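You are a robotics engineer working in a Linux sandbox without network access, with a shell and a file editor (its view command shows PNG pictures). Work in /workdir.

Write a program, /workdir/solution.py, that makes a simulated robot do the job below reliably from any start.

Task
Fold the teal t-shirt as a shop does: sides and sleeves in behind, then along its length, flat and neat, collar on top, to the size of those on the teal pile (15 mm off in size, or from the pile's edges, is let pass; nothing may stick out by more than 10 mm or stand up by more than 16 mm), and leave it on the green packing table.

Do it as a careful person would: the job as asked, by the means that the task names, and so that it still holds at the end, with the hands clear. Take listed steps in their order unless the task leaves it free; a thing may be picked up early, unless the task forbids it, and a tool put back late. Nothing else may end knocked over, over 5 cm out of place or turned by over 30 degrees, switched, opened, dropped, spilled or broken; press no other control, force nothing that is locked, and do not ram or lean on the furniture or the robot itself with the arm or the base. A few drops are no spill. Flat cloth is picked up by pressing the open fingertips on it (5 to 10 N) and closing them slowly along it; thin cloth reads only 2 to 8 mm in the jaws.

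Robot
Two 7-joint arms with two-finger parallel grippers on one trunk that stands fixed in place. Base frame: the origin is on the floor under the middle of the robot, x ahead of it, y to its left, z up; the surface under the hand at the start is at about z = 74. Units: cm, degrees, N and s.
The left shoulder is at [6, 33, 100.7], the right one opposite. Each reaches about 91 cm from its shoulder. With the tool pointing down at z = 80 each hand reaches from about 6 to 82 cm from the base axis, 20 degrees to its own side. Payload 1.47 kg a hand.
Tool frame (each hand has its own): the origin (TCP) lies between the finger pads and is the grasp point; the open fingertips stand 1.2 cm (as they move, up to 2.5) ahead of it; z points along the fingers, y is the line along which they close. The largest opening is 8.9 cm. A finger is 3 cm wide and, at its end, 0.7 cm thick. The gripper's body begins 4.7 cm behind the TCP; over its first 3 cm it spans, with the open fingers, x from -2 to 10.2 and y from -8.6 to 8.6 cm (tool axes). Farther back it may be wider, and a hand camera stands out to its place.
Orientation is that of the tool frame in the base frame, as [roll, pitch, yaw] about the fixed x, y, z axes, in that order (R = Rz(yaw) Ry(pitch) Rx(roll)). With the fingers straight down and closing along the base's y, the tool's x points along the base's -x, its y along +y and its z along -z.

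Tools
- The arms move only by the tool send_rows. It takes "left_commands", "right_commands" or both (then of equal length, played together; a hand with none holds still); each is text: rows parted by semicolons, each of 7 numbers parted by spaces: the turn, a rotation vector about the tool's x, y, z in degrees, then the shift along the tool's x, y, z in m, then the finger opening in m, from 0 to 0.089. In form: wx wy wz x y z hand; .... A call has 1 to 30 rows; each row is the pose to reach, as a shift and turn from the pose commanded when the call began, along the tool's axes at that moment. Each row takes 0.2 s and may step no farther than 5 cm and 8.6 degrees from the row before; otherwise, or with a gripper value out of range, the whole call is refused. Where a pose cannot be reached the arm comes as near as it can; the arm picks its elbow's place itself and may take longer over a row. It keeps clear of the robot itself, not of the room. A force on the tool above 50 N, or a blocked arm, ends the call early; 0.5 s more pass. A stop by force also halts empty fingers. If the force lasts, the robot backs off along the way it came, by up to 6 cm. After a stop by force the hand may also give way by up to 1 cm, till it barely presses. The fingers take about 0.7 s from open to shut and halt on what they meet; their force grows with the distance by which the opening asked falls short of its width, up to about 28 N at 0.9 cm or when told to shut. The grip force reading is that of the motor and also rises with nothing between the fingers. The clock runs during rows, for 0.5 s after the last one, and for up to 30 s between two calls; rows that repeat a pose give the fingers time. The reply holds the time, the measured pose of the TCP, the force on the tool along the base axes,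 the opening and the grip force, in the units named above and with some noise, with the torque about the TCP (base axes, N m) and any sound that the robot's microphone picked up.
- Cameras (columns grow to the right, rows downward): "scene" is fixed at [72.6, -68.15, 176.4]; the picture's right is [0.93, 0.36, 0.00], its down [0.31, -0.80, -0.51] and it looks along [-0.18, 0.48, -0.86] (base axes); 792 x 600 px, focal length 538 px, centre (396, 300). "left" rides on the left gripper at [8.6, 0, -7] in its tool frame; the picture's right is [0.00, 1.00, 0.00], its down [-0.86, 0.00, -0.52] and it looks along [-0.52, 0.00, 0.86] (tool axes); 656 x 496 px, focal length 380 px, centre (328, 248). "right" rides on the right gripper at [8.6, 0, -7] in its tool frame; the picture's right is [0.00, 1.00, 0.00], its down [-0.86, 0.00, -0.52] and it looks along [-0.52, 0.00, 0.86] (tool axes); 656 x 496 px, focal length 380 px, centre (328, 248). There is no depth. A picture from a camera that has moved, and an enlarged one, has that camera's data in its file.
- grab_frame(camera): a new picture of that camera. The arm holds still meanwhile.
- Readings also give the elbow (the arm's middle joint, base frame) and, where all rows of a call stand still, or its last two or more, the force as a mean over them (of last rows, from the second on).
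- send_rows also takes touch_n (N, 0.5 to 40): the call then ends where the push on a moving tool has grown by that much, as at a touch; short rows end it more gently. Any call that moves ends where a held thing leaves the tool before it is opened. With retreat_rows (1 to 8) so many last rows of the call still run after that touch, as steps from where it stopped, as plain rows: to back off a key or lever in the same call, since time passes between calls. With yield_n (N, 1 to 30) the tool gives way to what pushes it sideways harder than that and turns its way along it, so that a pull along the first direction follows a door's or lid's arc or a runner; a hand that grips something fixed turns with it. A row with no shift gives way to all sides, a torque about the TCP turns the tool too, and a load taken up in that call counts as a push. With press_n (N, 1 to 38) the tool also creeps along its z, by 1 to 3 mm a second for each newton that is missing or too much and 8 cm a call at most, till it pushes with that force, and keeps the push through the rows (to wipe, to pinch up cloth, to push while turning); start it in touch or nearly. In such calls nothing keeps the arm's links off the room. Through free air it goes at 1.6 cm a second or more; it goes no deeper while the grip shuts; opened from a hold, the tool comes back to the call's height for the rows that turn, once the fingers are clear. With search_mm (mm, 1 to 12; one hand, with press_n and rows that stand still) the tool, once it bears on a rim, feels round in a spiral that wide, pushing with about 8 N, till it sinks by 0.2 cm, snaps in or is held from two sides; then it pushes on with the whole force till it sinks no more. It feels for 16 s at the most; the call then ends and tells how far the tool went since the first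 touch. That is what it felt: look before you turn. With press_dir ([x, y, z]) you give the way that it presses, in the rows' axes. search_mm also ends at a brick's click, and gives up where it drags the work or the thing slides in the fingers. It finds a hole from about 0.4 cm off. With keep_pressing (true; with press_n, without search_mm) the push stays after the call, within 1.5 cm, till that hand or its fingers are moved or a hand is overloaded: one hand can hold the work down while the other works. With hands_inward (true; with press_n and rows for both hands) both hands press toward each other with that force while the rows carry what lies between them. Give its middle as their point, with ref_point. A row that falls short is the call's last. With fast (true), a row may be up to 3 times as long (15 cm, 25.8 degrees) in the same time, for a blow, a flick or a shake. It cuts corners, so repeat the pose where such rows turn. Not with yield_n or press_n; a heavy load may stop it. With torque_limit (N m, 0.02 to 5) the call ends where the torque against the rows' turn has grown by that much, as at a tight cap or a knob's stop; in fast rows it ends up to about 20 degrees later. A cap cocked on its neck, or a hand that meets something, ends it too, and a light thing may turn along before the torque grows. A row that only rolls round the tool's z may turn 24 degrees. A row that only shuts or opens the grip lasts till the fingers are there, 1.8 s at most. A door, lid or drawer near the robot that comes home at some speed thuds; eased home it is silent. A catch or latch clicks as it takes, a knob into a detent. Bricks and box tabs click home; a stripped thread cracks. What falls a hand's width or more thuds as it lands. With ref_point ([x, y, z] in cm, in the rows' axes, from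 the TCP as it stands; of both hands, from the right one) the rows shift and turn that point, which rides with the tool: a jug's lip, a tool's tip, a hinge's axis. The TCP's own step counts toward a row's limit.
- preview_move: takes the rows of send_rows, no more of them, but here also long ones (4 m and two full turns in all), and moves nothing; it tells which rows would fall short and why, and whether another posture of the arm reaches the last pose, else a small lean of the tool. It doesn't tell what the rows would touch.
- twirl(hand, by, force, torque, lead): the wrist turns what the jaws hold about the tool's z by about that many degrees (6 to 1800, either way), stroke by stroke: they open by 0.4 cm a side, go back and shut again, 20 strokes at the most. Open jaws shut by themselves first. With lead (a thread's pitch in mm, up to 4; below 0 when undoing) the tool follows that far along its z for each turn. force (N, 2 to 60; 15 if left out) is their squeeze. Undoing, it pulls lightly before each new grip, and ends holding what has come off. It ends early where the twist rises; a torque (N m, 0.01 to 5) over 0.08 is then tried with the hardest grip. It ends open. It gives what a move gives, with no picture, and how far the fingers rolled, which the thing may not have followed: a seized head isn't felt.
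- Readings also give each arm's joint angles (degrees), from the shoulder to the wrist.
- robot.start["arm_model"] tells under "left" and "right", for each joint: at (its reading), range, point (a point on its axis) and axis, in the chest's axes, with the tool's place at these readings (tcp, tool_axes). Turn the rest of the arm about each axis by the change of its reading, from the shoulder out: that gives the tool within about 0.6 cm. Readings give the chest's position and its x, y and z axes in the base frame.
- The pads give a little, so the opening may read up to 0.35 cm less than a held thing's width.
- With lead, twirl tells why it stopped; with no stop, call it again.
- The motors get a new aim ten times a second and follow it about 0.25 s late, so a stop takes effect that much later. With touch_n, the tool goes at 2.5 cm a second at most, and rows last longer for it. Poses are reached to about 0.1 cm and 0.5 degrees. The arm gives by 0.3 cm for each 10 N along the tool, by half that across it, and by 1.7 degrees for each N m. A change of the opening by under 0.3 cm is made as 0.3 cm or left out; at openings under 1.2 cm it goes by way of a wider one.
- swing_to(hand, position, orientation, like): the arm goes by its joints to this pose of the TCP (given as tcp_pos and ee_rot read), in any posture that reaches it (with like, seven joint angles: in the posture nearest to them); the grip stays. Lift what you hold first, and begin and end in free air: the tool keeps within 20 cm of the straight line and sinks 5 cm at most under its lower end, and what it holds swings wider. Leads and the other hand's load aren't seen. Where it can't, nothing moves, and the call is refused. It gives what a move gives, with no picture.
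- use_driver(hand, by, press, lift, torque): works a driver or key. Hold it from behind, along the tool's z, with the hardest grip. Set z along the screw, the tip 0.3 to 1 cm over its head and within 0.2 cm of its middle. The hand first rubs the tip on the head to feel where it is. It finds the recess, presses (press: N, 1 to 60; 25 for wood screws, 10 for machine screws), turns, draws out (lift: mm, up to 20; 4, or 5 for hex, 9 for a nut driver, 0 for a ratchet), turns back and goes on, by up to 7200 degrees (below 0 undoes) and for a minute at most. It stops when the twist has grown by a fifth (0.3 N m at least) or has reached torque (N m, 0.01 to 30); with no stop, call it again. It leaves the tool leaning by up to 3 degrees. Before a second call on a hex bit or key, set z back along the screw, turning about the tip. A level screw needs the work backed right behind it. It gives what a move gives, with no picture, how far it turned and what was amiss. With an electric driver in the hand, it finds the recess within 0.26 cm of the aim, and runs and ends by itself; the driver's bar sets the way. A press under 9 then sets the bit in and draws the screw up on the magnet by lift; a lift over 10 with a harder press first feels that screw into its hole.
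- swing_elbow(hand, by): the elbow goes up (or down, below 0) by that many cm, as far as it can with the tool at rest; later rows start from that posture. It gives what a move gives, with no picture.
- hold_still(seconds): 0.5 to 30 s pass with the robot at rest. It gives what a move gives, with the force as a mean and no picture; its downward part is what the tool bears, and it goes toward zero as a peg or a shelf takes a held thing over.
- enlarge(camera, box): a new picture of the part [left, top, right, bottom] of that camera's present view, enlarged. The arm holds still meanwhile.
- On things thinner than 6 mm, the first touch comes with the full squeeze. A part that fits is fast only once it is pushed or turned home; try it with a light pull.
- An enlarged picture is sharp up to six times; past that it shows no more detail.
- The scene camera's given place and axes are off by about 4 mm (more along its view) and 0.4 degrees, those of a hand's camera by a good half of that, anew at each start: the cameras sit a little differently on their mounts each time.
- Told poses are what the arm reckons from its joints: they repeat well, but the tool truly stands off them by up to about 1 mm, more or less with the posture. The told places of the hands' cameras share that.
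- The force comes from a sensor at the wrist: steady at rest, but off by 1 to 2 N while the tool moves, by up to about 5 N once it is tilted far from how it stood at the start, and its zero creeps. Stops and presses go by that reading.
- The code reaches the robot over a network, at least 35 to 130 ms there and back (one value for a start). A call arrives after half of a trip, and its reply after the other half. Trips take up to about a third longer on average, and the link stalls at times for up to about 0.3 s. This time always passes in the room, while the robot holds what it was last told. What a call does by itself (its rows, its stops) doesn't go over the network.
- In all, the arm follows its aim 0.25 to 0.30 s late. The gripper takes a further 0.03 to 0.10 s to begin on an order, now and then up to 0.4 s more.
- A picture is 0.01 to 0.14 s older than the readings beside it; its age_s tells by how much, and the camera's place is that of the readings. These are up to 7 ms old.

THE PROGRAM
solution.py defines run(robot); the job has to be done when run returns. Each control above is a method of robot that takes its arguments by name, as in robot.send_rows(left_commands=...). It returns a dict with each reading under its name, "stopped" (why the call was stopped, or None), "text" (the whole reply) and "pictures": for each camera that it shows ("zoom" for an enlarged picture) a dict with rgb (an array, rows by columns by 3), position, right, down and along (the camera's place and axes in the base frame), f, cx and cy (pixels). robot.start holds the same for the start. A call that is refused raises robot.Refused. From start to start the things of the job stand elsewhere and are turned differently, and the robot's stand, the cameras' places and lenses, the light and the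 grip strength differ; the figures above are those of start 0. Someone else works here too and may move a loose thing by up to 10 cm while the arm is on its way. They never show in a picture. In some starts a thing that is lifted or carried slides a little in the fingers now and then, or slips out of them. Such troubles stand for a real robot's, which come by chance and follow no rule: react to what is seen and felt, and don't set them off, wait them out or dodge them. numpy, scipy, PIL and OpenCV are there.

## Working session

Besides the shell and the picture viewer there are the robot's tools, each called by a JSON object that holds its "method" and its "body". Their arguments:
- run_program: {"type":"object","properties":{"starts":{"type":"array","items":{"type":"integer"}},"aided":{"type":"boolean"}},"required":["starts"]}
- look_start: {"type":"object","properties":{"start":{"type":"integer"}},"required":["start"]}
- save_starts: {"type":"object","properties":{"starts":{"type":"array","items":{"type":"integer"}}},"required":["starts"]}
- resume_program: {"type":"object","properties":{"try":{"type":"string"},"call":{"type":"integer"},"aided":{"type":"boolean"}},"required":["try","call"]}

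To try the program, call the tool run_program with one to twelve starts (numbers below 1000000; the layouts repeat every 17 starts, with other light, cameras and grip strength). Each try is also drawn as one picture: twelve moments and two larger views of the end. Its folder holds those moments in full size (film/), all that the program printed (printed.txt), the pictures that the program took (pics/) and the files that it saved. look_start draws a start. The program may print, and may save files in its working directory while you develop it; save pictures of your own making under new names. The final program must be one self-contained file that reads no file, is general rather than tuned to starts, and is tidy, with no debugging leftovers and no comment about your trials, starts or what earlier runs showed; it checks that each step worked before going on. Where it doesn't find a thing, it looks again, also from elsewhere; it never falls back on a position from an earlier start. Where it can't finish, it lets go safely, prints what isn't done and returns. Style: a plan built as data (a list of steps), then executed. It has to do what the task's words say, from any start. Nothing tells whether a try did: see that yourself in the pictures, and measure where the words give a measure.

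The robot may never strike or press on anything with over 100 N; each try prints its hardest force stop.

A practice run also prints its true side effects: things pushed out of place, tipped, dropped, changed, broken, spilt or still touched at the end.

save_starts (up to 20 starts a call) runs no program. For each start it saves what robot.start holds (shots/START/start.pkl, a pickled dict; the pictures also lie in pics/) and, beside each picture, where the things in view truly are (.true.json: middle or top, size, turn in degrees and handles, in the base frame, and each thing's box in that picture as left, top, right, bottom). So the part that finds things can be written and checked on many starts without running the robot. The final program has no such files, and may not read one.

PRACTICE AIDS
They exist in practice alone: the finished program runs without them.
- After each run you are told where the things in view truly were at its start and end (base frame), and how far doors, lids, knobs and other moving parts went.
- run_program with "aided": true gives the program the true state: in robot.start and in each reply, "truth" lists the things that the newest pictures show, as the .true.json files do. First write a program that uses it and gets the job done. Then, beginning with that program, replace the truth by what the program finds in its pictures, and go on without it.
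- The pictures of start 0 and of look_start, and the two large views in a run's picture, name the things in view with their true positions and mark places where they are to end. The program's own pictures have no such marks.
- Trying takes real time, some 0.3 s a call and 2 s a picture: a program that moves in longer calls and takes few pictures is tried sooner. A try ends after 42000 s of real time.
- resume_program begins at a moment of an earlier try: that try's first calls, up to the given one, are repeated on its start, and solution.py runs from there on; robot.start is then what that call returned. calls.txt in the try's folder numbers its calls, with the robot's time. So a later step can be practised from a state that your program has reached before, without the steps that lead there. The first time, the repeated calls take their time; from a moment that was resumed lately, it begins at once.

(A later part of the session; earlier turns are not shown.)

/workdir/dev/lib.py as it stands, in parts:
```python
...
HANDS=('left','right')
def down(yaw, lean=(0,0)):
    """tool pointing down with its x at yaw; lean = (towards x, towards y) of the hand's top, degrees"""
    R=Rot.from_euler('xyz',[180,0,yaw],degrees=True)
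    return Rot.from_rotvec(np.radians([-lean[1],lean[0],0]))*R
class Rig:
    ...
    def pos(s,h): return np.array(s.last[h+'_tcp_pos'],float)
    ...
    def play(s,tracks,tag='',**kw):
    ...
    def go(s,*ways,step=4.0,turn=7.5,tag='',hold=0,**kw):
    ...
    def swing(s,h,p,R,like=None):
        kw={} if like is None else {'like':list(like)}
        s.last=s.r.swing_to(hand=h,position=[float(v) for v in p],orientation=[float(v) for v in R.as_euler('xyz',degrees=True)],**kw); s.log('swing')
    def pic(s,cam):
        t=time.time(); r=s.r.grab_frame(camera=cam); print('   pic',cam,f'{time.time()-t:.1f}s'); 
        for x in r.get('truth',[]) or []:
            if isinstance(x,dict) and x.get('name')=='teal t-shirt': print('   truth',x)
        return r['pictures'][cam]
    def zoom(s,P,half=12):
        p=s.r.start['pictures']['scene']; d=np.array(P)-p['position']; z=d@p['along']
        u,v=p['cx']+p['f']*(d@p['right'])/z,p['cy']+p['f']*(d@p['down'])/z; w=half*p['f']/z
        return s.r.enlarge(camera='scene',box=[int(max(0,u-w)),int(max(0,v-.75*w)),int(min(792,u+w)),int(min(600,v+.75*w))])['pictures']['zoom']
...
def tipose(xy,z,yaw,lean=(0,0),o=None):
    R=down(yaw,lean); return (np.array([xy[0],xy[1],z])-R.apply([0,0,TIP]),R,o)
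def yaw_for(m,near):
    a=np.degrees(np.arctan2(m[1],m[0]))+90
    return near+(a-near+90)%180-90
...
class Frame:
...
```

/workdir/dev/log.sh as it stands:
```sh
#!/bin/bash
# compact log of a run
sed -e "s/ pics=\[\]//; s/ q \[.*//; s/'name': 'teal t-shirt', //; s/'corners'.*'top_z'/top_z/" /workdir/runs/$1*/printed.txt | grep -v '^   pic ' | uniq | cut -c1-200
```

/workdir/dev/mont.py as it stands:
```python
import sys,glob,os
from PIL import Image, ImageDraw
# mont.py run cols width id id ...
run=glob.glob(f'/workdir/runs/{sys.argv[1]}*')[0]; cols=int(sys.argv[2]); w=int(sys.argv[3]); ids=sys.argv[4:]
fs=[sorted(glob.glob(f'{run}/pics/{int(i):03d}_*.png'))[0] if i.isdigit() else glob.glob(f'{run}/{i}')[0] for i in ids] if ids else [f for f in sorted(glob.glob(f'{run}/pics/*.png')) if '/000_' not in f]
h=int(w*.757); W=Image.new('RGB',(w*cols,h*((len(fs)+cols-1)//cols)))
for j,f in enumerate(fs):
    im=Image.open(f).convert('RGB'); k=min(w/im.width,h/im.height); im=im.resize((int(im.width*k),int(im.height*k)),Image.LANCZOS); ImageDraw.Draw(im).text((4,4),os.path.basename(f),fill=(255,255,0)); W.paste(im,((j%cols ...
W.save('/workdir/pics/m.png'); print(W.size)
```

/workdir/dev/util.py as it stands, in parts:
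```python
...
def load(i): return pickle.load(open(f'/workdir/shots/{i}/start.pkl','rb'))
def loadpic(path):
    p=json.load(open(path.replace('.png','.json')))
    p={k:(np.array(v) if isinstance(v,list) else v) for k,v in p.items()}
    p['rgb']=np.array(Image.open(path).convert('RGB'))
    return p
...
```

{"method": "resume_program", "body": {"try": "runs/004_start0", "call": 27, "aided": true}}

```text
start 0: the program crashed; ended at 65 s after 11 calls; force stops 0; side effects: junior tee is still touched; picture: runs/005_start0/film.png
truly, at the start (base frame, cm): green packing table top [52.5, 8.0, 74.0], turned 90.0 degrees; teal t-shirt middle [47.7, 12.5, 74.2], its own corners (two of the hem, then the upper outer ends) [[34.4, 34.2, 74.2], [64.4, 31.7, 74.3], [69.8, 0.5, 74.3], [23.9, 4.4, 74.3]], the middle of its top edge [46.1, -5.4, 74.2], 100% lying open; folded teal t-shirt middle [37.1, -25.9, 77.0], turned -77.0 degrees; folded teal t-shirt middle [37.5, -25.0, 75.0], turned -80.0 degrees; yellow polishing cloth middle [68.5, 55.1, 76.3], its own corners [[65.3, 56.3, 74.7], [66.2, 48.7, 74.1], [70.3, 59.1, 78.3], [73.0, 68.9, 73.7]], 22% lying open
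truly, at the end (base frame, cm): green packing table top [52.5, 8.0, 74.0], turned 90.0 degrees; teal t-shirt middle [40.5, 15.7, 76.1], its own corners (two of the hem, then the upper outer ends) [[36.0, 32.3, 75.7], [45.3, 32.4, 76.3], [35.8, 13.3, 77.1], [45.6, 11.6, 77.5]], the middle of its top edge [41.1, 8.9, 82.4], 36% lying open; folded teal t-shirt middle [37.5, -25.0, 75.0], turned -80.0 degrees; folded teal t-shirt middle [37.1, -25.9, 77.0], turned -77.0 degrees
, 11.5, 9.4, 145.1, 3.6, 15.4, -116.7]
   pic left 1.3s
   truth {'name': 'teal t-shirt', 'centre': [40.8, 12.6, 74.6], 'corners': [[31.6, 32.4, 74.8], [33.6, -1.6, 74.9], [48.3, -2.5, 75.7], [48.2, 32.9, 74.2]], 'top_z': 76.5, 'own_corners': [[36.0, 32.3, 75.7], [45.2, 32.5, 76.3], [35.6, 2.8, 76.0], [46.3, 3.1, 74.5]], 'lies_open': 0.51, 'neck': [41.7, -4.2, 75.2]}
   pic right 1.2s
   truth {'name': 'teal t-shirt', 'centre': [40.8, 12.6, 74.6], 'corners': [[31.6, 32.4, 74.8], [33.6, -1.6, 74.9], [48.3, -2.5, 75.7], [48.2, 32.9, 74.2]], 'top_z': 76.5, 'own_corners': [[36.0, 32.3, 75.7], [45.2, 32.5, 76.3], [35.6, 2.8, 76.0], [46.3, 3.1, 74.5]], 'lies_open': 0.51, 'neck': [41.7, -4.2, 75.2]}
[up] t=65.0 real=74 stop=None pics=[]
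     left [46.14, 9.77, 84.31] [-175.0, 1.5, 7.4] F [13.3, -1.0, -1.0] gap 0.33 gf 27.9 q [-40.2, 51.8, 84.2, 119.1, -56.9, 73.5, 77.7]
     right [35.46, 9.58, 84.37] [175.3, 1.2, 176.0] F [-13.7, 1.4, 0.7] gap 0.39 gf 27.8 q [40.4, 15.9, 15.0, 120.6, -4.2, 39.5, -118.2]
   pic left 1.4s
   truth {'name': 'teal t-shirt', 'centre': [40.5, 15.7, 76.1], 'corners': [[31.6, 32.4, 74.8], [32.9, 7.4, 76.3], [48.4, 8.0, 76.8], [48.3, 32.9, 74.2]], 'top_z': 83.5, 'own_corners': [[36.0, 32.3, 75.7], [45.3, 32.4, 76.3], [35.9, 13.3, 77.0], [45.6, 11.6, 77.5]], 'lies_open': 0.36, 'neck': [41.1, 8.9, 82.5]}
   pic right 1.3s
   truth {'name': 'teal t-shirt', 'centre': [40.5, 15.7, 76.1], 'corners': [[31.6, 32.4, 74.8], [33.0, 7.4, 76.4], [48.4, 8.1, 76.8], [48.3, 32.9, 74.2]], 'top_z': 83.5, 'own_corners': [[36.0, 32.3, 75.7], [45.3, 32.4, 76.3], [35.8, 13.3, 77.0], [45.6, 11.6, 77.5]], 'lies_open': 0.36, 'neck': [41.1, 8.9, 82.4]}
Traceback (most recent call last):
  File "solution.py", line 153, in run
    length_fold(g,{'left':(49.2,-5.0),'right':(33.4,-5.2)},(.02,-1),32.5)
    ~~~~~~~~~~~^^^^^^^^^^^^^^^^^^^^^^^^^^^^^^^^^^^^^^^^^^^^^^^^^^^^^^^^^^
  File "solution.py", line 142, in length_fold
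    if pics: g.pic('left'); g.pic('right'); g.zoom((*(P['left']-v*10-u*7),78),20)
                                            ~~~~~~^^^^^^^^^^^^^^^^^^^^^^^^^^^^^^^
  File "solution.py", line 52, in zoom
    p=s.r.start['pictures']['scene']; d=np.array(P)-p['position']; z=d@p['along']
      ~~~~~~~~~~~~~~~~~~~~~^^^^^^^^^
KeyError: 'scene'
```

```bash
cd /workdir; ls runs; dev/log.sh 005 | head -24; cat runs/005_start0/calls.txt | tail -12; python3 dev/mont.py 005 3 560
```

```text
002_start0
003_start0
004_start0
005_start0
[swing] t=53.9 real=2 stop=None
     left [52.02, 4.97, 91.98] [-179.8, 0.0, -0.2] F [-0.1, 0.1, 0.0] gap 8.88 gf 0.0
     right [42.95, -24.87, 100.13] [-179.7, -0.1, 89.9] F [0.0, 0.1, -0.1] gap 2.97 gf 0.1
[] t=57.7 real=5 stop=None
     left [51.98, -2.0, 88.07] [179.9, -0.2, 0.1] F [0.1, 0.1, 0.0] gap 3.99 gf 0.0
     right [33.02, -10.14, 91.87] [-179.7, 0.2, 179.9] F [0.0, 0.1, 0.3] gap 2.97 gf 0.1
[down] t=59.6 real=9 stop=None
     left [46.88, -4.49, 77.26] [-171.9, 0.3, 25.2] F [0.0, 0.3, 0.0] gap 3.99 gf 0.0
     right [35.65, -4.42, 77.3] [171.9, 0.0, 157.5] F [-0.2, 0.2, -0.1] gap 3.99 gf 0.1
   truth {'centre': [40.8, 12.5, 74.6], top_z: 76.4, 'own_corners': [[36.0, 32.3, 75.7], [45.2, 32.5, 76.3], [35.6, 3.0, 76.0], [46.2, 3.2, 74.7]], 'lies_open': 0.54, 'neck': [41.5, -5.5, 74.2]}
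[pinch] t=62.4 real=42 stop=None
     left [46.5, -2.95, 76.79] [-172.0, 0.2, 25.7] F [3.4, -1.6, 5.7] gap 0.51 gf 4.9
     right [36.33, -2.9, 76.75] [171.3, 0.6, 156.8] F [-3.5, -0.8, 6.3] gap 0.45 gf 27.9
   truth {'centre': [40.8, 12.6, 74.6], top_z: 76.5, 'own_corners': [[36.0, 32.3, 75.7], [45.2, 32.5, 76.3], [35.6, 2.8, 76.0], [46.3, 3.1, 74.5]], 'lies_open': 0.51, 'neck': [41.7, -4.2, 75.2]}
[up] t=65.0 real=74 stop=None
     left [46.14, 9.77, 84.31] [-175.0, 1.5, 7.4] F [13.3, -1.0, -1.0] gap 0.33 gf 27.9
     right [35.46, 9.58, 84.37] [175.3, 1.2, 176.0] F [-13.7, 1.4, 0.7] gap 0.39 gf 27.8
   truth {'centre': [40.5, 15.7, 76.1], top_z: 83.5, 'own_corners': [[36.0, 32.3, 75.7], [45.3, 32.4, 76.3], [35.9, 13.3, 77.0], [45.6, 11.6, 77.5]], 'lies_open': 0.36, 'neck': [41.1, 8.9, 82.5]}
   truth {'centre': [40.5, 15.7, 76.1], top_z: 83.5, 'own_corners': [[36.0, 32.3, 75.7], [45.3, 32.4, 76.3], [35.8, 13.3, 77.0], [45.6, 11.6, 77.5]], 'lies_open': 0.36, 'neck': [41.1, 8.9, 82.4]}
Traceback (most recent call last):
27 50.8 s enlarge
28 53.9 s swing_to
29 57.7 s send_rows
30 59.6 s send_rows
31 59.7 s grab_frame
32 59.8 s grab_frame
33 62.4 s send_rows
34 62.5 s grab_frame
35 62.5 s grab_frame
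36 65.0 s send_rows
37 65.0 s grab_frame
38 65.1 s grab_frame
(1680, 1269)
```

View /workdir/pics/m.png

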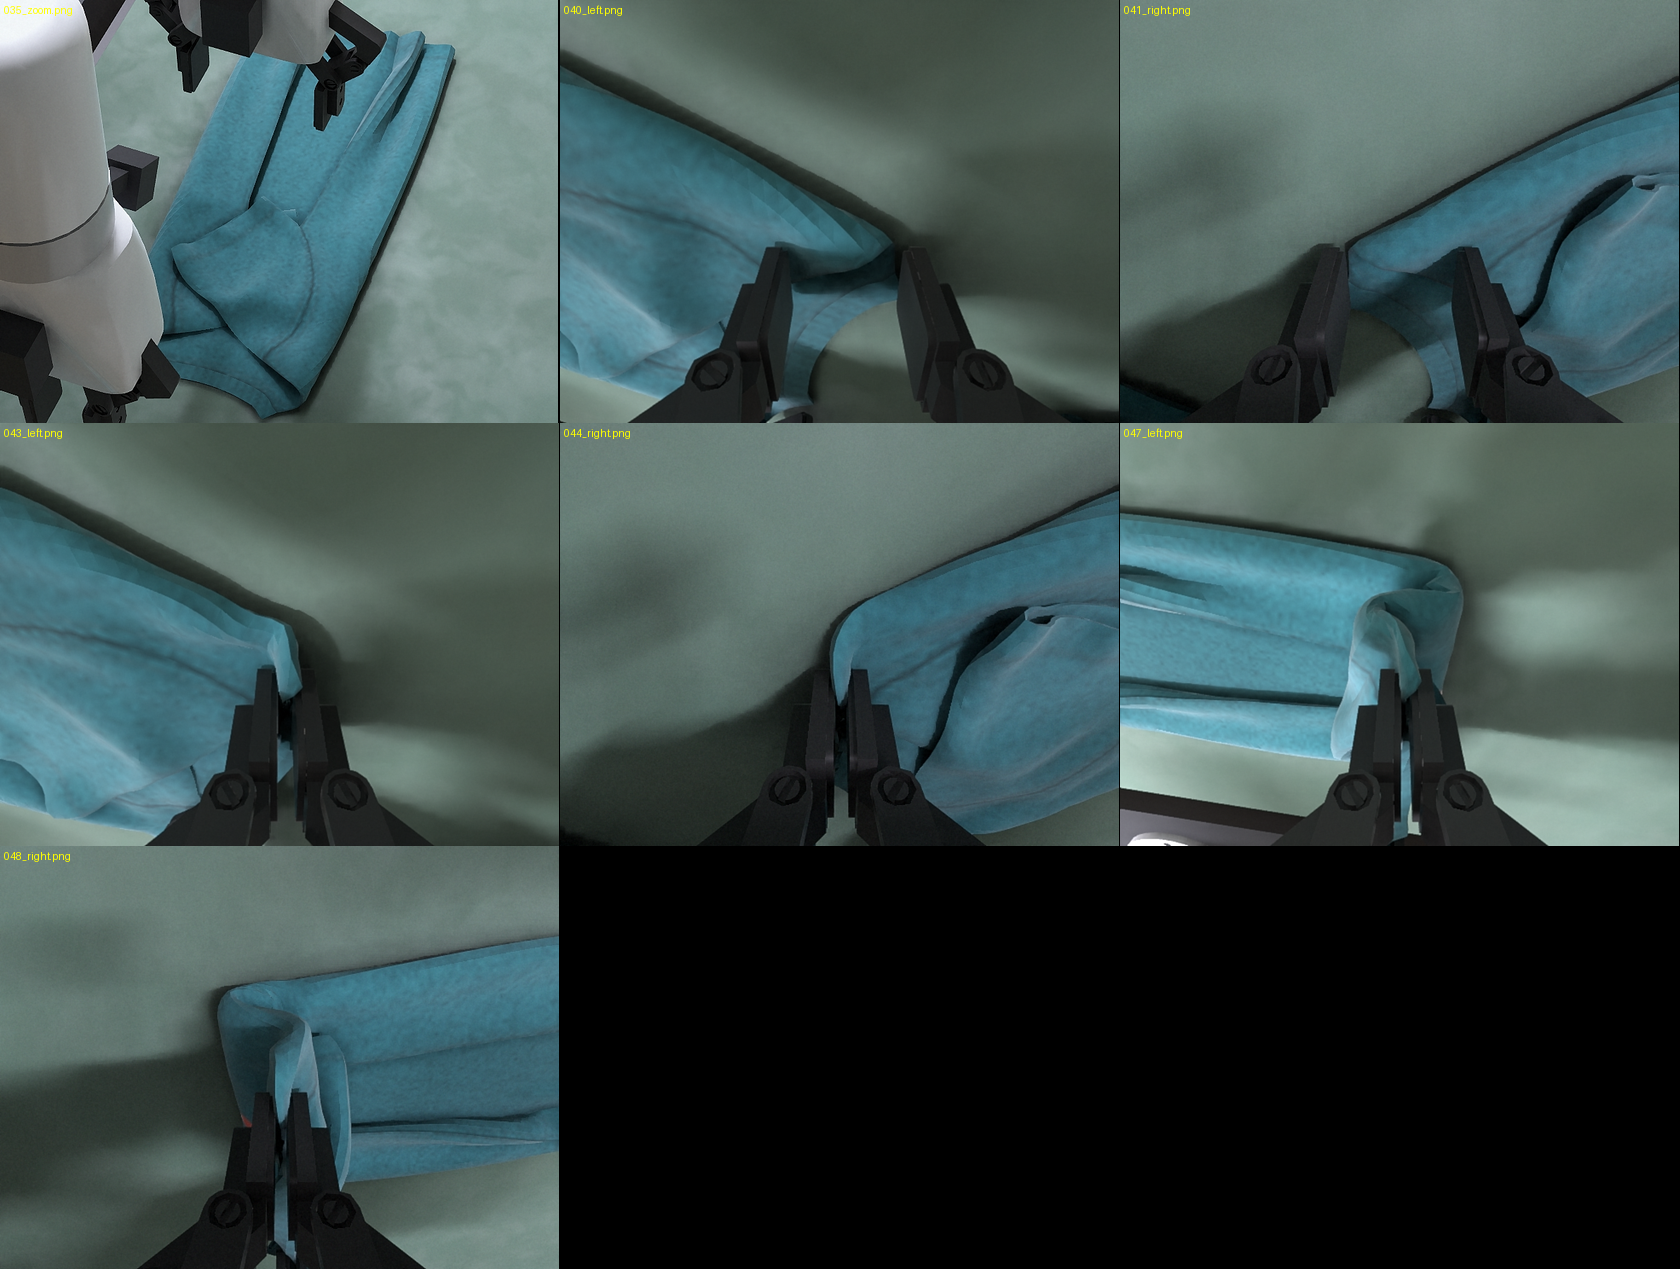

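```bash
cd /workdir; cat > dev/see.py <<'E'
def unit(a): a=np.asarray(a,float); return a/np.linalg.norm(a)
def to_plane(pic,uv,z):
    uv=np.asarray(uv,float)
    d=pic['along']+((uv[...,:1]-pic['cx'])*pic['right']+(uv[...,1:]-pic['cy'])*pic['down'])/pic['f']
    return (pic['position']+d*((z-pic['position'][2])/d[...,2:]))[...,:2]
def teal_mask(pic):
    rgb=cv2.GaussianBlur(pic['rgb'].astype(np.float32),(0,0),1.0)
    r,g,b=rgb[...,0],rgb[...,1],rgb[...,2]
    tint=(b-r)/(b+r+24)
    green=(g>1.08*r)&(g>45)
    vals=tint[green]
    lo,hi=np.percentile(vals,[5,99.5]); cut=(lo+hi)/2
    for _ in range(8): cut=(np.median(vals[vals<cut])+np.median(vals[vals>=cut]))/2
    mask=((tint>cut)&(g>1.15*r)).astype(np.uint8)
    return cv2.morphologyEx(mask,cv2.MORPH_OPEN,np.ones((3,3),np.uint8)),cut
def outlines(pic,z):
    mask,_=teal_mask(pic)
    big=cv2.resize(cv2.GaussianBlur(mask*255,(0,0),.8),None,fx=3,fy=3,interpolation=cv2.INTER_LINEAR)>127
    out=[]
    for c in cv2.findContours(big.astype(np.uint8),cv2.RETR_EXTERNAL,cv2.CHAIN_APPROX_NONE)[0]:
        if cv2.contourArea(c)<9*600: continue
        out.append(to_plane(pic,(c[:,0]+.5)/3,z))
    return sorted(out,key=lambda p:-cv2.contourArea(p.astype(np.float32)))
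def farthest(pts,d): 
    s=pts@unit(d); return pts[s>s.max()-.06].mean(0)
def edge_line(pts,lo,hi):
    """straight fit x = a + b*y to points with y in lo..hi"""
    p=pts[(pts[:,1]>lo)&(pts[:,1]<hi)]
    for _ in range(3):
        b,a=np.polyfit(p[:,1],p[:,0],1); e=np.abs(p[:,0]-a-b*p[:,1]); p=p[e<=max(.15,np.percentile(e,80))]
    return a,b
E
cat >> dev/lib.py <<'E'
def _local(s,pts): return (np.asarray(pts)-s.o)@np.array([s.u,s.v]).T
Frame.local=_local
def _zoom(s,P,half=12):
    if not hasattr(s,'scene'): s.scene=s.r.start['pictures'].get('scene') or s.r.grab_frame(camera='scene')['pictures']['scene']
    p=s.scene; d=np.array(P)-p['position']; z=d@p['along']
    u,v=p['cx']+p['f']*(d@p['right'])/z,p['cy']+p['f']*(d@p['down'])/z; w=half*p['f']/z
    return s.r.enlarge(camera='scene',box=[int(max(0,u-w)),int(max(0,v-.75*w)),int(min(792,u+w)),int(min(600,v+.75*w))])['pictures']['zoom']
Rig.zoom=_zoom
E
python3 - <<'E'
import sys; sys.path.insert(0,'/workdir/dev')
from util import *
exec(open('/workdir/dev/lib.py').read()); exec(open('/workdir/dev/see.py').read())
ims=[]
for i in range(17):
    for c in ('left','right'):
        p=load(i)['pictures'][c]; m,cut=teal_mask(p); im=p['rgb'].copy()
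        cv2.drawContours(im,cv2.findContours(m,cv2.RETR_LIST,cv2.CHAIN_APPROX_NONE)[0],-1,(255,0,0),2); cv2.putText(im,f'{i} {cut:.2f}',(10,40),0,1.2,(255,255,0),2)
        ims.append(cv2.resize(im,(280,212),interpolation=cv2.INTER_AREA))
ims+=[ims[0]*0]
Image.fromarray(np.vstack([np.hstack(ims[k*7:k*7+7]) for k in range(5)])).save('/workdir/pics/r.png')
E
```

```text
(no output)
```

View /workdir/pics/r.png

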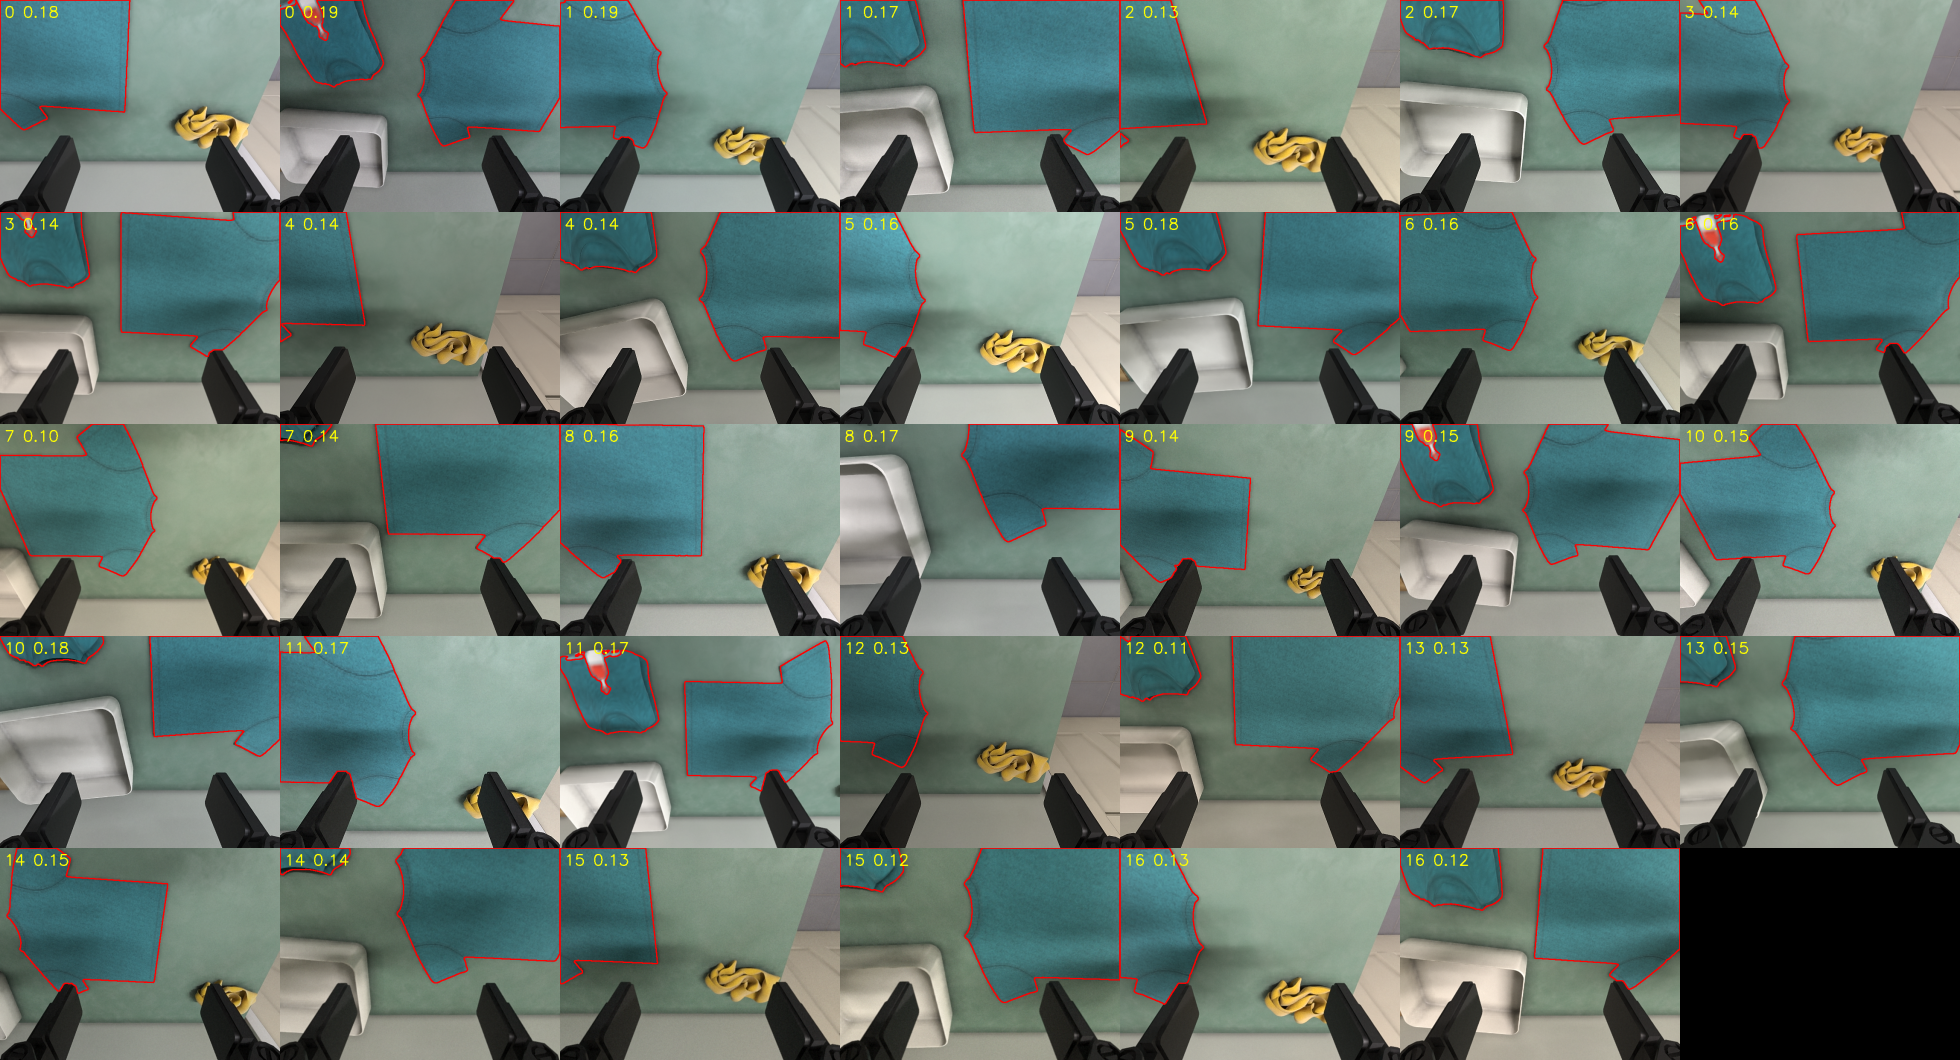

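```bash
cd /workdir; cat > dev/fold.py <<'E'
def flat_frame(pts):
    m=cv2.moments(pts.astype(np.float32)); c=np.array([m['m10'],m['m01']])/m['m00']
    from scipy.spatial import cKDTree
    tree=cKDTree(pts); q=pts[::12]-c
    def miss(a):
        n=np.array([np.cos(a),np.sin(a)]); return tree.query(q-2*np.outer(q@n,n)+c)[0].mean()
    a=min(np.radians(np.arange(0,180,1.)),key=miss); a=min(a+np.radians(np.arange(-1,1,.1)),key=miss)
    F=Frame(c,(-np.sin(a),np.cos(a))); L=F.local(pts)
    if L[np.argmax(np.abs(L[:,0])),1]<0: F=Frame(c,-F.v); L=F.local(pts)
    return Frame(F.p(0,np.median(L[L[:,1]<L[:,1].min()+1,1])),F.v)
def side_marks(F,pts,side):
    L=F.local(pts)*[side,1]
    hem=farthest(L,(1,-1)); a,b=edge_line(L[L[:,0]>hem[0]-2],1,6); hem=np.array([a+2*b,hem[1]+2])
    tip=farthest(L,(1,.3)); arm=L[L[:,0]>(tip[0]+2*hem[0])/3]; low=farthest(arm,(.26,-1))
    t=unit(tip-low); m=np.array([-t[1],t[0]])
    s=(arm-low)@t/np.linalg.norm(tip-low); e=arm[(s>.4)&(s<.75)&((arm-low)@m<1.5)]
    print('marks',hem,tip,low,m,e.mean(0))
    return {'hem':(hem,np.array([-1.,0])),'cuff':(e.mean(0),m)}
def look(g,cx,cy=13,z=74.35):
    g.go({h:(g.pos(h)*[1,1,0]+[0,0,max(88,g.pos(h)[2])],None,None) for h in HANDS},{'left':((cx,cy,114),down(90,(0,-20)),8.9),'right':((40,-25,100),down(90),None)},step=4.8,turn=8,tag='overview')
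    return outlines(g.pic('left'),z)[0]
def pinch2(g,P,M,near,opening,lean,z=74.45):
    at=lambda h,o,z,c:tipose(P[h]-M[h]*o/2,z,yaw_for(M[h],near[h]),-lean*M[h],c)
    g.go({h:at(h,opening,84,opening) for h in P},{h:at(h,opening,z+3,opening) for h in P},{**{h:at(h,opening,z,opening) for h in P},'n':3},step=4.8,turn=8,tag='down')
    n=int(round((opening-1.3)/.6))+1
    os_=[opening+.1,opening]+list(np.linspace(opening,1.3,n))[1:]+[.7,.4]
    cmd=[opening,opening,opening]+list(np.linspace(opening,1.3,n))[1:]+[0]
    g.play({h:[at(h,o,z,c) for o,c in zip(os_,cmd)] for h in P},'pinch',press_n=7)
    g.pic('left'); g.pic('right')
def side_fold2(g,F,marks,side,line,goal=None,lean0=8,lean1=30,zs=(74.4,74.4),bend=1.8,opening=3.0,out=.3):
    part={'left':'hem','right':'cuff'} if F.v[1]<0 else {'left':'cuff','right':'hem'}
    sg=np.array([side,1.]); e=opening-out
    M={h:marks[part[h]][1] for h in HANDS}; P={h:marks[part[h]][0]+e*M[h] for h in HANDS}
    pinch2(g,{h:F.p(*P[h]*sg) for h in HANDS},{h:F.d(*M[h]*sg) for h in HANDS},{h:90 for h in HANDS},opening,lean0)
    G=goal or F; ways=[]
    def way(h,Fr,p,m,z,lean,o=None):
        d=Fr.d(*m*sg); return tipose(Fr.p(*p*sg),z,yaw_for(d,90),lean*d,o)
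    l0=20 if goal else -lean0
    ways.append({h:way(h,F,P[h]-.2*M[h],M[h],75.2,-lean0) for h in HANDS})
    if goal: ways.append({**{h:way(h,G,P[h]-.2*M[h],M[h],75.2,l0) for h in HANDS},'n':7})
    end={}
    for t in np.linspace(0,1,13)[1:]:
        w={}
        for h in HANDS:
            a=np.pi*t; s=(1-np.cos(a))/2; fl=line(P[h][1]); r=P[h][0]-fl
            u1=2*fl+bend-P[h][0]
            ang=np.arctan2(M[h][1],-M[h][0])*(1-2*s); m=np.array([-np.cos(ang),np.sin(ang)])
            p=np.array([P[h][0]+(u1-P[h][0])*s,P[h][1]])-.2*m
            z1=(zs[0] if part[h]=='hem' else zs[1])+1.1
            z=75.2+(z1-75.2)*t+np.sin(a)*max(2.3,.75*r)
            w[h]=way(h,G,p,m,z,l0+(lean1-l0)*t); end[h]=(p,m,z1)
        ways.append(w)
    g.go(*ways,tag='fold'); g.pic('left'); g.pic('right')
    ways=[]
    for d,dz,o in ((.5,.3,0),(1.,.6,2.0),(1.5,.7,3.),(2.5,.7,3.),(3.5,.7,3.),(4.5,1.5,3),(5.5,5,3)):
        ways.append({h:way(h,G,end[h][0]+d*end[h][1],end[h][1],end[h][2]+dz,lean1,o) for h in HANDS})
    g.go(*ways,tag='release')
def strip_frame(F,pts):
    L=F.local(pts); n=L[:,1].max()
    a0,b0=edge_line(L[L[:,0]<0],3,n-5); a1,b1=edge_line(L[L[:,0]>0],3,n-5)
    S=Frame(F.p((a0+a1)/2,0),F.d((b0+b1)/2,1)); L=S.local(pts)
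    S=Frame(S.p(0,np.median(L[(L[:,1]<3)&(np.abs(L[:,0])<6),1])),S.v); L=S.local(pts)
    print('strip widths',[round(float(np.ptp(L[np.abs(L[:,1]-v)<.3,0])),1) for v in (1,5,10,15,20,25,30,35)],'len',L[:,1].max())
    return S,L
def length_fold2(g,S,L,opening=4.0,lean0=8,lean1=20,slope=12,top=7.,z1=76.8,bend=3.0,over=.6):
    near={'left':0,'right':180}; side={'left':1,'right':-1}
    def m_of(h,a): a=np.radians(a); return np.array([-side[h]*np.sin(a),-np.cos(a)])
    P={}
    for h in HANDS:
        K=L*[side[h],1]; half=np.median(K[(K[:,0]>0)&(np.abs(K[:,1]-33)<2),0])
        ue=max(half-1.4,7.3); m=m_of(h,slope); t=np.array([m[1],-m[0]])
        E=np.array([side[h]*ue,38.]); c=L[(np.abs((L-E)@t)<1.5)&(L[:,1]>30)]
        E=E+m*np.percentile((c-E)@m,30); P[h]=E+m*(opening-.3); print(h,half,E,P[h])
    n=L[:,1].max()
    pinch2(g,{h:S.p(*P[h]) for h in HANDS},{h:S.d(*m_of(h,slope)) for h in HANDS},near,opening,lean0,z=74.7)
    def pose(h,p,a,z,lean,o=None):
        m=S.d(*m_of(h,a)); return tipose(S.p(*p),z,yaw_for(m,near[h]),-lean*S.v,o)
    end={h:np.array([P[h][0],n-P[h][1]-over]) for h in HANDS}; print('end',end)
    ways=[]
    for t in np.linspace(0,1,21)[1:]:
        s=t*t*(3-2*t)*.5+.5*t; a=slope*(1-2*s)
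        z=74.6+(z1-74.6)*t+top*np.sqrt(max(0,1-(2*t-1)**2))**1.3
        ways.append({h:pose(h,P[h]+(end[h]-P[h])*s-m_of(h,a)*.2,a,z,-lean0+(lean1+lean0)*s) for h in HANDS})
    g.go(*ways[:10],tag='up'); g.pic('left'); g.zoom((*S.p(0,22),78),18)
    g.go(*ways[10:],tag='over'); g.pic('left'); g.pic('right'); g.zoom((*S.p(0,9),76),16)
    ways=[]
    for d,dz,o in ((.5,.2,0),(1.,.4,2.0),(1.5,.5,3.),(2.5,.5,3.),(3.5,.5,3.),(4.5,1.5,3),(5,5,3),(5,10,3)):
        ways.append({h:pose(h,end[h]+[0,.2-d],-slope,z1+dz,lean1,o) for h in HANDS})
    g.go(*ways,tag='release')
def final_look(g,S):
    c=S.p(0,9.5)
    g.go({'left':((c[0]+18,c[1]+8,98),down(0),8.9),'right':((c[0]-3,c[1],98),down(180,(-12,0)),8.9)},step=4.8,turn=8); g.pic('right'); g.zoom((*c,75),14)
    g.go({'left':((c[0]+12,c[1]+3,86),down(0),8.9),'right':((c[0]-12,c[1]-3,86),down(180),8.9)},step=4.8,turn=8); g.pic('right'); g.pic('left')
def to_length_posture(g,S):
    p=S.p(7,38)
    g.swing('left',(p[0]+4,p[1]+3,94),down(0),like=[-20,57,80,105,-55,75,70] if p[1]<13 else [-80,62,97,130,-64,77,48])
    g.go({'right':((p[0]-16,p[1]-4,90),down(180),4.),'left':((p[0]+2,p[1],88),down(0),4.)},step=4.8,turn=8)
E
cat > dev/e5.py <<'E'
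def run(robot):
    g=Rig(robot); W=17.8
    g.swing('right',(40,-25,100),down(90),like=[20,-20,0,120,0,80,-70])
    g.swing('left',(47,13,114),down(90,(0,-20)),like=[20,0,0,110,0,70,110])
    pts=outlines(g.pic('left'),74.35)[0]; F=flat_frame(pts); print(F.o,F.v)
    c=F.p(0,20); v=np.array([0,np.sign(F.v[1])]); G=Frame(np.array([41,c[1]])-20*v,v)
    side_fold2(g,F,side_marks(F,pts,-1),-1,lambda v:W/2,G)
    pts=look(g,43); L=G.local(pts); a,b=edge_line(L[L[:,0]<-3],3,34); print('near edge',a,b)
    side_fold2(g,G,side_marks(G,pts,1),1,lambda v:a+b*v+W,zs=(74.4,74.9))
    pts=look(g,41,z=74.6); g.zoom((41,13,75),22); S,L=strip_frame(G,pts)
    to_length_posture(g,S); length_fold2(g,S,L); final_look(g,S)
E
cat dev/lib.py dev/see.py dev/fold.py dev/e5.py > solution.py; python3 - <<'E'
import sys; sys.path.insert(0,'/workdir/dev')
from util import *
exec(open('/workdir/solution.py').read())
pts=outlines(loadpic('/workdir/runs/003_start0/pics/003_left.png'),74.35)[0]; F=flat_frame(pts); print(F.o,F.v); side_marks(F,pts,-1); side_marks(F,pts,1)
G=Frame((41,32.5),(0,-1))
pts=outlines(loadpic('/workdir/runs/004_start0/pics/017_left.png'),74.35)[0]; side_marks(G,pts,1);L=G.local(pts); print(edge_line(L[L[:,0]<-3],3,34))
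pts=outlines(loadpic('/workdir/runs/004_start0/pics/030_left.png'),74.6)[0]; S,L=strip_frame(G,pts); print(S.o,S.v)
E
```

```text
[49.48837987 33.28602469] [-0.08367784 -0.99649286]
marks [15.0596946  2.2040662] [23.93763546 29.94745092] [18.87851508 21.95263941] [-0.84502256  0.53473066] [21.88747959 26.465192  ]
marks [15.11170106  2.19393213] [23.91366628 30.03768264] [18.91538053 21.92735623] [-0.85131538  0.52465429] [21.91432775 26.49228918]
marks [14.75577626  1.38304097] [23.77659009 29.259009  ] [18.839171   21.08625799] [-0.85592874  0.5170938 ] [21.8698705  25.68360447]
(np.float64(-9.864396601940367), np.float64(0.05213923888540019))
strip widths [16.7, 17.2, 17.4, 17.4, 17.1, 16.8, 16.5, 15.9] len 39.668282457202075
[40.08864948 32.94398706] [ 0.03911178 -0.99923484]
```

{"method": "run_program", "body": {"starts": [0,1], "aided": true}}

```text
start 0: the program crashed; ended at 24 s after 15 calls; force stops 0; side effects: none; picture: runs/006_start0/film.png
truly, at the start (base frame, cm): green packing table top [52.5, 8.0, 74.0], turned 90.0 degrees; teal t-shirt middle [47.7, 12.5, 74.2], its own corners (two of the hem, then the upper outer ends) [[34.4, 34.2, 74.2], [64.4, 31.7, 74.3], [69.8, 0.5, 74.3], [23.9, 4.4, 74.3]], the middle of its top edge [46.1, -5.4, 74.2], 100% lying open; folded teal t-shirt middle [37.1, -25.9, 77.0], turned -77.0 degrees; folded teal t-shirt middle [37.5, -25.0, 75.0], turned -80.0 degrees; yellow polishing cloth middle [68.5, 55.1, 76.3], its own corners [[65.3, 56.3, 74.7], [66.2, 48.7, 74.1], [70.3, 59.1, 78.3], [73.0, 68.9, 73.7]], 22% lying open
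truly, at the end (base frame, cm): green packing table top [52.5, 8.0, 74.0], turned 90.0 degrees; teal t-shirt middle [43.2, 12.8, 74.4], its own corners (two of the hem, then the upper outer ends) [[33.7, 33.1, 75.1], [56.1, 33.3, 74.3], [64.3, 2.7, 74.2], [42.8, 3.1, 75.6]], the middle of its top edge [41.2, -5.1, 74.2], 85% lying open; yellow polishing cloth middle [68.5, 55.1, 76.3], its own corners [[65.3, 56.3, 74.7], [66.2, 48.7, 74.1], [70.3, 59.1, 78.3], [73.0, 68.9, 73.7]], 22% lying open; white laundry tub middle [68.3, -32.9, 78.2], turned -95.0 degrees; folded teal t-shirt middle [37.5, -25.0, 75.0], turned -80.0 degrees; folded teal t-shirt middle [37.1, -25.9, 77.0], turned -77.0 degrees
   left [43.07, 12.89, 114.05] [179.9, -20.0, 89.9] F [0.4, 0.4, -0.1] gap 8.85 gf 0.0 q [68.6, 0.0, -30.4, 88.3, -16.1, 103.7, 126.0]
     right [39.84, -25.05, 100.02] [180.0, -0.2, 89.9] F [0.0, 0.3, 0.1] gap 2.97 gf 0.1 q [-23.9, -29.8, 31.0, 135.1, 15.9, 71.7, -91.3]
   pic left 0.6s
   truth {'name': 'teal t-shirt', 'centre': [43.2, 12.8, 74.4], 'corners': [[30.7, 33.0, 75.4], [32.4, -4.3, 74.4], [64.3, 2.7, 74.2], [56.1, 33.3, 74.3]], 'top_z': 77.5, 'own_corners': [[33.7, 33.1, 75.1], [56.1, 33.3, 74.3], [64.3, 2.7, 74.2], [42.8, 3.1, 75.6]], 'lies_open': 0.85, 'neck': [41.2, -5.1, 74.2]}
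near edge -10.577370797895291 0.04037177514402834
marks [15.26532466  1.94759678] [24.20554677 29.73187102] [19.16935356 21.59556712] [-0.85029163  0.52631182] [22.20443939 26.17356833]
[down] t=23.9 real=95 stop=None pics=[]
     left [55.23, 31.53, 86.31] [-171.9, 0.0, 90.1] F [-0.2, 0.1, 0.0] gap 3.0 gf 0.1 q [43.6, 23.9, -46.6, 110.9, 19.2, 62.0, 77.9]
     right [61.81, 5.83, 86.67] [-172.2, 0.4, 120.8] F [0.2, 0.5, 0.3] gap 2.97 gf 0.0 q [28.2, 70.6, 32.3, 24.3, -29.3, 96.4, -79.9]
Traceback (most recent call last):
  File "solution.py", line 263, in run
    side_fold2(g,G,side_marks(G,pts,1),1,lambda v:a+b*v+W,zs=(74.4,74.9))
    ~~~~~~~~~~^^^^^^^^^^^^^^^^^^^^^^^^^^^^^^^^^^^^^^^^^^^^^^^^^^^^^^^^^^^
  File "solution.py", line 191, in side_fold2
    pinch2(g,{h:F.p(*P[h]*sg) for h in HANDS},{h:F.d(*M[h]*sg) for h in HANDS},{h:90 for h in HANDS},opening,lean0)
    ~~~~~~^^^^^^^^^^^^^^^^^^^^^^^^^^^^^^^^^^^^^^^^^^^^^^^^^^^^^^^^^^^^^^^^^^^^^^^^^^^^^^^^^^^^^^^^^^^^^^^^^^^^^^^^^
  File "solution.py", line 185, in pinch2
    g.play({h:[at(h,o,z,c) for o,c in zip(os_,cmd)] for h in P},'pinch',press_n=7)
    ~~~~~~^^^^^^^^^^^^^^^^^^^^^^^^^^^^^^^^^^^^^^^^^^^^^^^^^^^^^^^^^^^^^^^^^^^^^^^^
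  File "solution.py", line 25, in play
    s.last=s.r.send_rows(**{h+'_commands':s.rows(h,t[i:i+m]) for h,t in tracks.items()},**kw)
           ~~~~~~~~~~~~~^^^^^^^^^^^^^^^^^^^^^^^^^^^^^^^^^^^^^^^^^^^^^^^^^^^^^^^^^^^^^^^^^^^^^
Refused: row 1 steps farther than a row can; nothing moved

start 1: the program ran to its end; ended at 62 s after 44 calls; force stops 0; side effects: none; picture: runs/006_start1/film.png
truly, at the start (base frame, cm): green packing table top [52.5, 8.0, 74.0], turned 90.0 degrees; teal t-shirt middle [47.7, 13.5, 74.2], its own corners (two of the hem, then the upper outer ends) [[63.5, -6.4, 74.2], [33.5, -7.6, 74.3], [24.3, 22.7, 74.3], [70.3, 24.5, 74.3]], the middle of its top edge [47.0, 31.5, 74.2], 100% lying open; folded teal t-shirt middle [36.7, -23.6, 77.0], turned -89.0 degrees; folded teal t-shirt middle [37.3, -23.1, 75.0], turned -91.0 degrees; white laundry tub middle [63.9, -28.4, 78.2], turned -85.0 degrees; yellow polishing cloth middle [68.5, 55.1, 76.3], its own corners [[65.3, 56.3, 74.7], [66.2, 48.7, 74.1], [70.3, 59.1, 78.3], [73.0, 68.9, 73.7]], 22% lying open
truly, at the end (base frame, cm): green packing table top [52.5, 8.0, 74.0], turned 90.0 degrees; teal t-shirt middle [40.8, 3.0, 75.2], its own corners (two of the hem, then the upper outer ends) [[46.2, -7.3, 75.1], [34.8, -7.0, 75.6], [43.1, 2.7, 74.9], [41.1, 5.4, 74.7]], the middle of its top edge [40.9, -6.3, 74.6], 32% lying open; folded teal t-shirt middle [36.7, -23.6, 77.0], turned -89.0 degrees; folded teal t-shirt middle [37.3, -23.1, 75.0], turned -91.0 degrees; white laundry tub middle [63.9, -28.4, 78.2], turned -85.0 degrees
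s': [[31.4, 11.0, 75.7], [30.7, -7.2, 75.1], [50.2, -7.1, 75.3], [49.9, 11.2, 76.2]], 'top_z': 78.1, 'own_corners': [[46.1, -7.3, 75.1], [35.0, -7.1, 75.6], [43.1, 2.7, 74.9], [41.0, 5.5, 74.7]], 'lies_open': 0.32, 'neck': [40.3, -1.7, 76.8]}
   pic right 1.1s
   truth {'name': 'teal t-shirt', 'centre': [40.8, 3.2, 75.3], 'corners': [[31.4, 11.0, 75.7], [30.7, -7.2, 75.1], [50.2, -7.1, 75.3], [49.9, 11.2, 76.2]], 'top_z': 78.0, 'own_corners': [[46.1, -7.3, 75.1], [35.0, -7.1, 75.6], [43.1, 2.7, 74.9], [41.0, 5.5, 74.7]], 'lies_open': 0.32, 'neck': [40.3, -1.7, 76.8]}
[release] t=57.1 real=310 stop=None pics=[]
     left [47.43, -7.9, 89.2] [-160.8, -4.0, 10.5] F [-0.1, 0.2, -0.2] gap 2.99 gf 0.1 q [13.7, 56.7, 65.4, 70.6, -55.9, 100.4, 84.9]
     right [33.68, -8.35, 89.16] [160.4, -4.2, 167.8] F [0.2, -0.1, 0.2] gap 2.99 gf 0.1 q [52.3, -21.1, -17.4, 154.9, 17.7, 34.6, -145.4]
[] t=59.6 real=311 stop=None pics=[]
     left [58.61, 10.03, 98.01] [-179.8, -0.2, 0.0] F [-0.2, 0.0, -0.4] gap 8.87 gf 0.1 q [-29.9, 51.3, 84.8, 85.7, -51.3, 88.7, 53.5]
     right [37.54, 2.17, 97.94] [179.8, 12.2, -179.9] F [0.1, -0.6, 0.2] gap 8.87 gf 0.2 q [51.1, -5.5, 0.9, 123.3, -11.4, 54.9, -122.2]
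   pic right 0.4s
   truth {'name': 'teal t-shirt', 'centre': [40.8, 3.0, 75.2], 'corners': [[31.4, 11.0, 74.6], [30.6, -7.2, 75.1], [50.3, -7.2, 75.2], [49.9, 11.3, 76.1]], 'top_z': 77.9, 'own_corners': [[46.2, -7.3, 75.1], [34.8, -7.0, 75.6], [43.1, 2.7, 74.9], [41.1, 5.4, 74.7]], 'lies_open': 0.32, 'neck': [40.9, -6.3, 74.6]}
[] t=61.9 real=313 stop=None pics=[]
     left [52.57, 5.37, 86.01] [-180.0, 0.2, 0.1] F [0.0, -0.1, -0.1] gap 8.87 gf 0.0 q [-30.0, 56.0, 80.0, 104.3, -58.1, 73.9, 66.7]
     right [28.55, -0.85, 86.09] [-179.7, 0.2, -179.9] F [0.1, -0.2, 0.4] gap 8.87 gf 0.0 q [53.4, -5.2, 1.7, 141.8, -0.3, 43.5, -124.8]
   pic right 0.4s
   truth {'name': 'teal t-shirt', 'centre': [40.8, 3.0, 75.2], 'corners': [[31.4, 11.0, 74.6], [30.6, -7.2, 75.1], [50.3, -7.2, 75.2], [49.9, 11.3, 76.1]], 'top_z': 77.9, 'own_corners': [[46.2, -7.3, 75.1], [34.8, -7.0, 75.6], [43.1, 2.7, 74.9], [41.1, 5.4, 74.7]], 'lies_open': 0.32, 'neck': [40.9, -6.3, 74.6]}
   pic left 0.3s
   truth {'name': 'teal t-shirt', 'centre': [40.8, 3.0, 75.2], 'corners': [[31.4, 11.0, 74.6], [30.6, -7.2, 75.1], [50.3, -7.2, 75.2], [49.9, 11.3, 76.1]], 'top_z': 77.9, 'own_corners': [[46.2, -7.3, 75.1], [34.8, -7.0, 75.6], [43.1, 2.7, 74.9], [41.1, 5.4, 74.7]], 'lies_open': 0.32, 'neck': [40.9, -6.3, 74.6]}
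```

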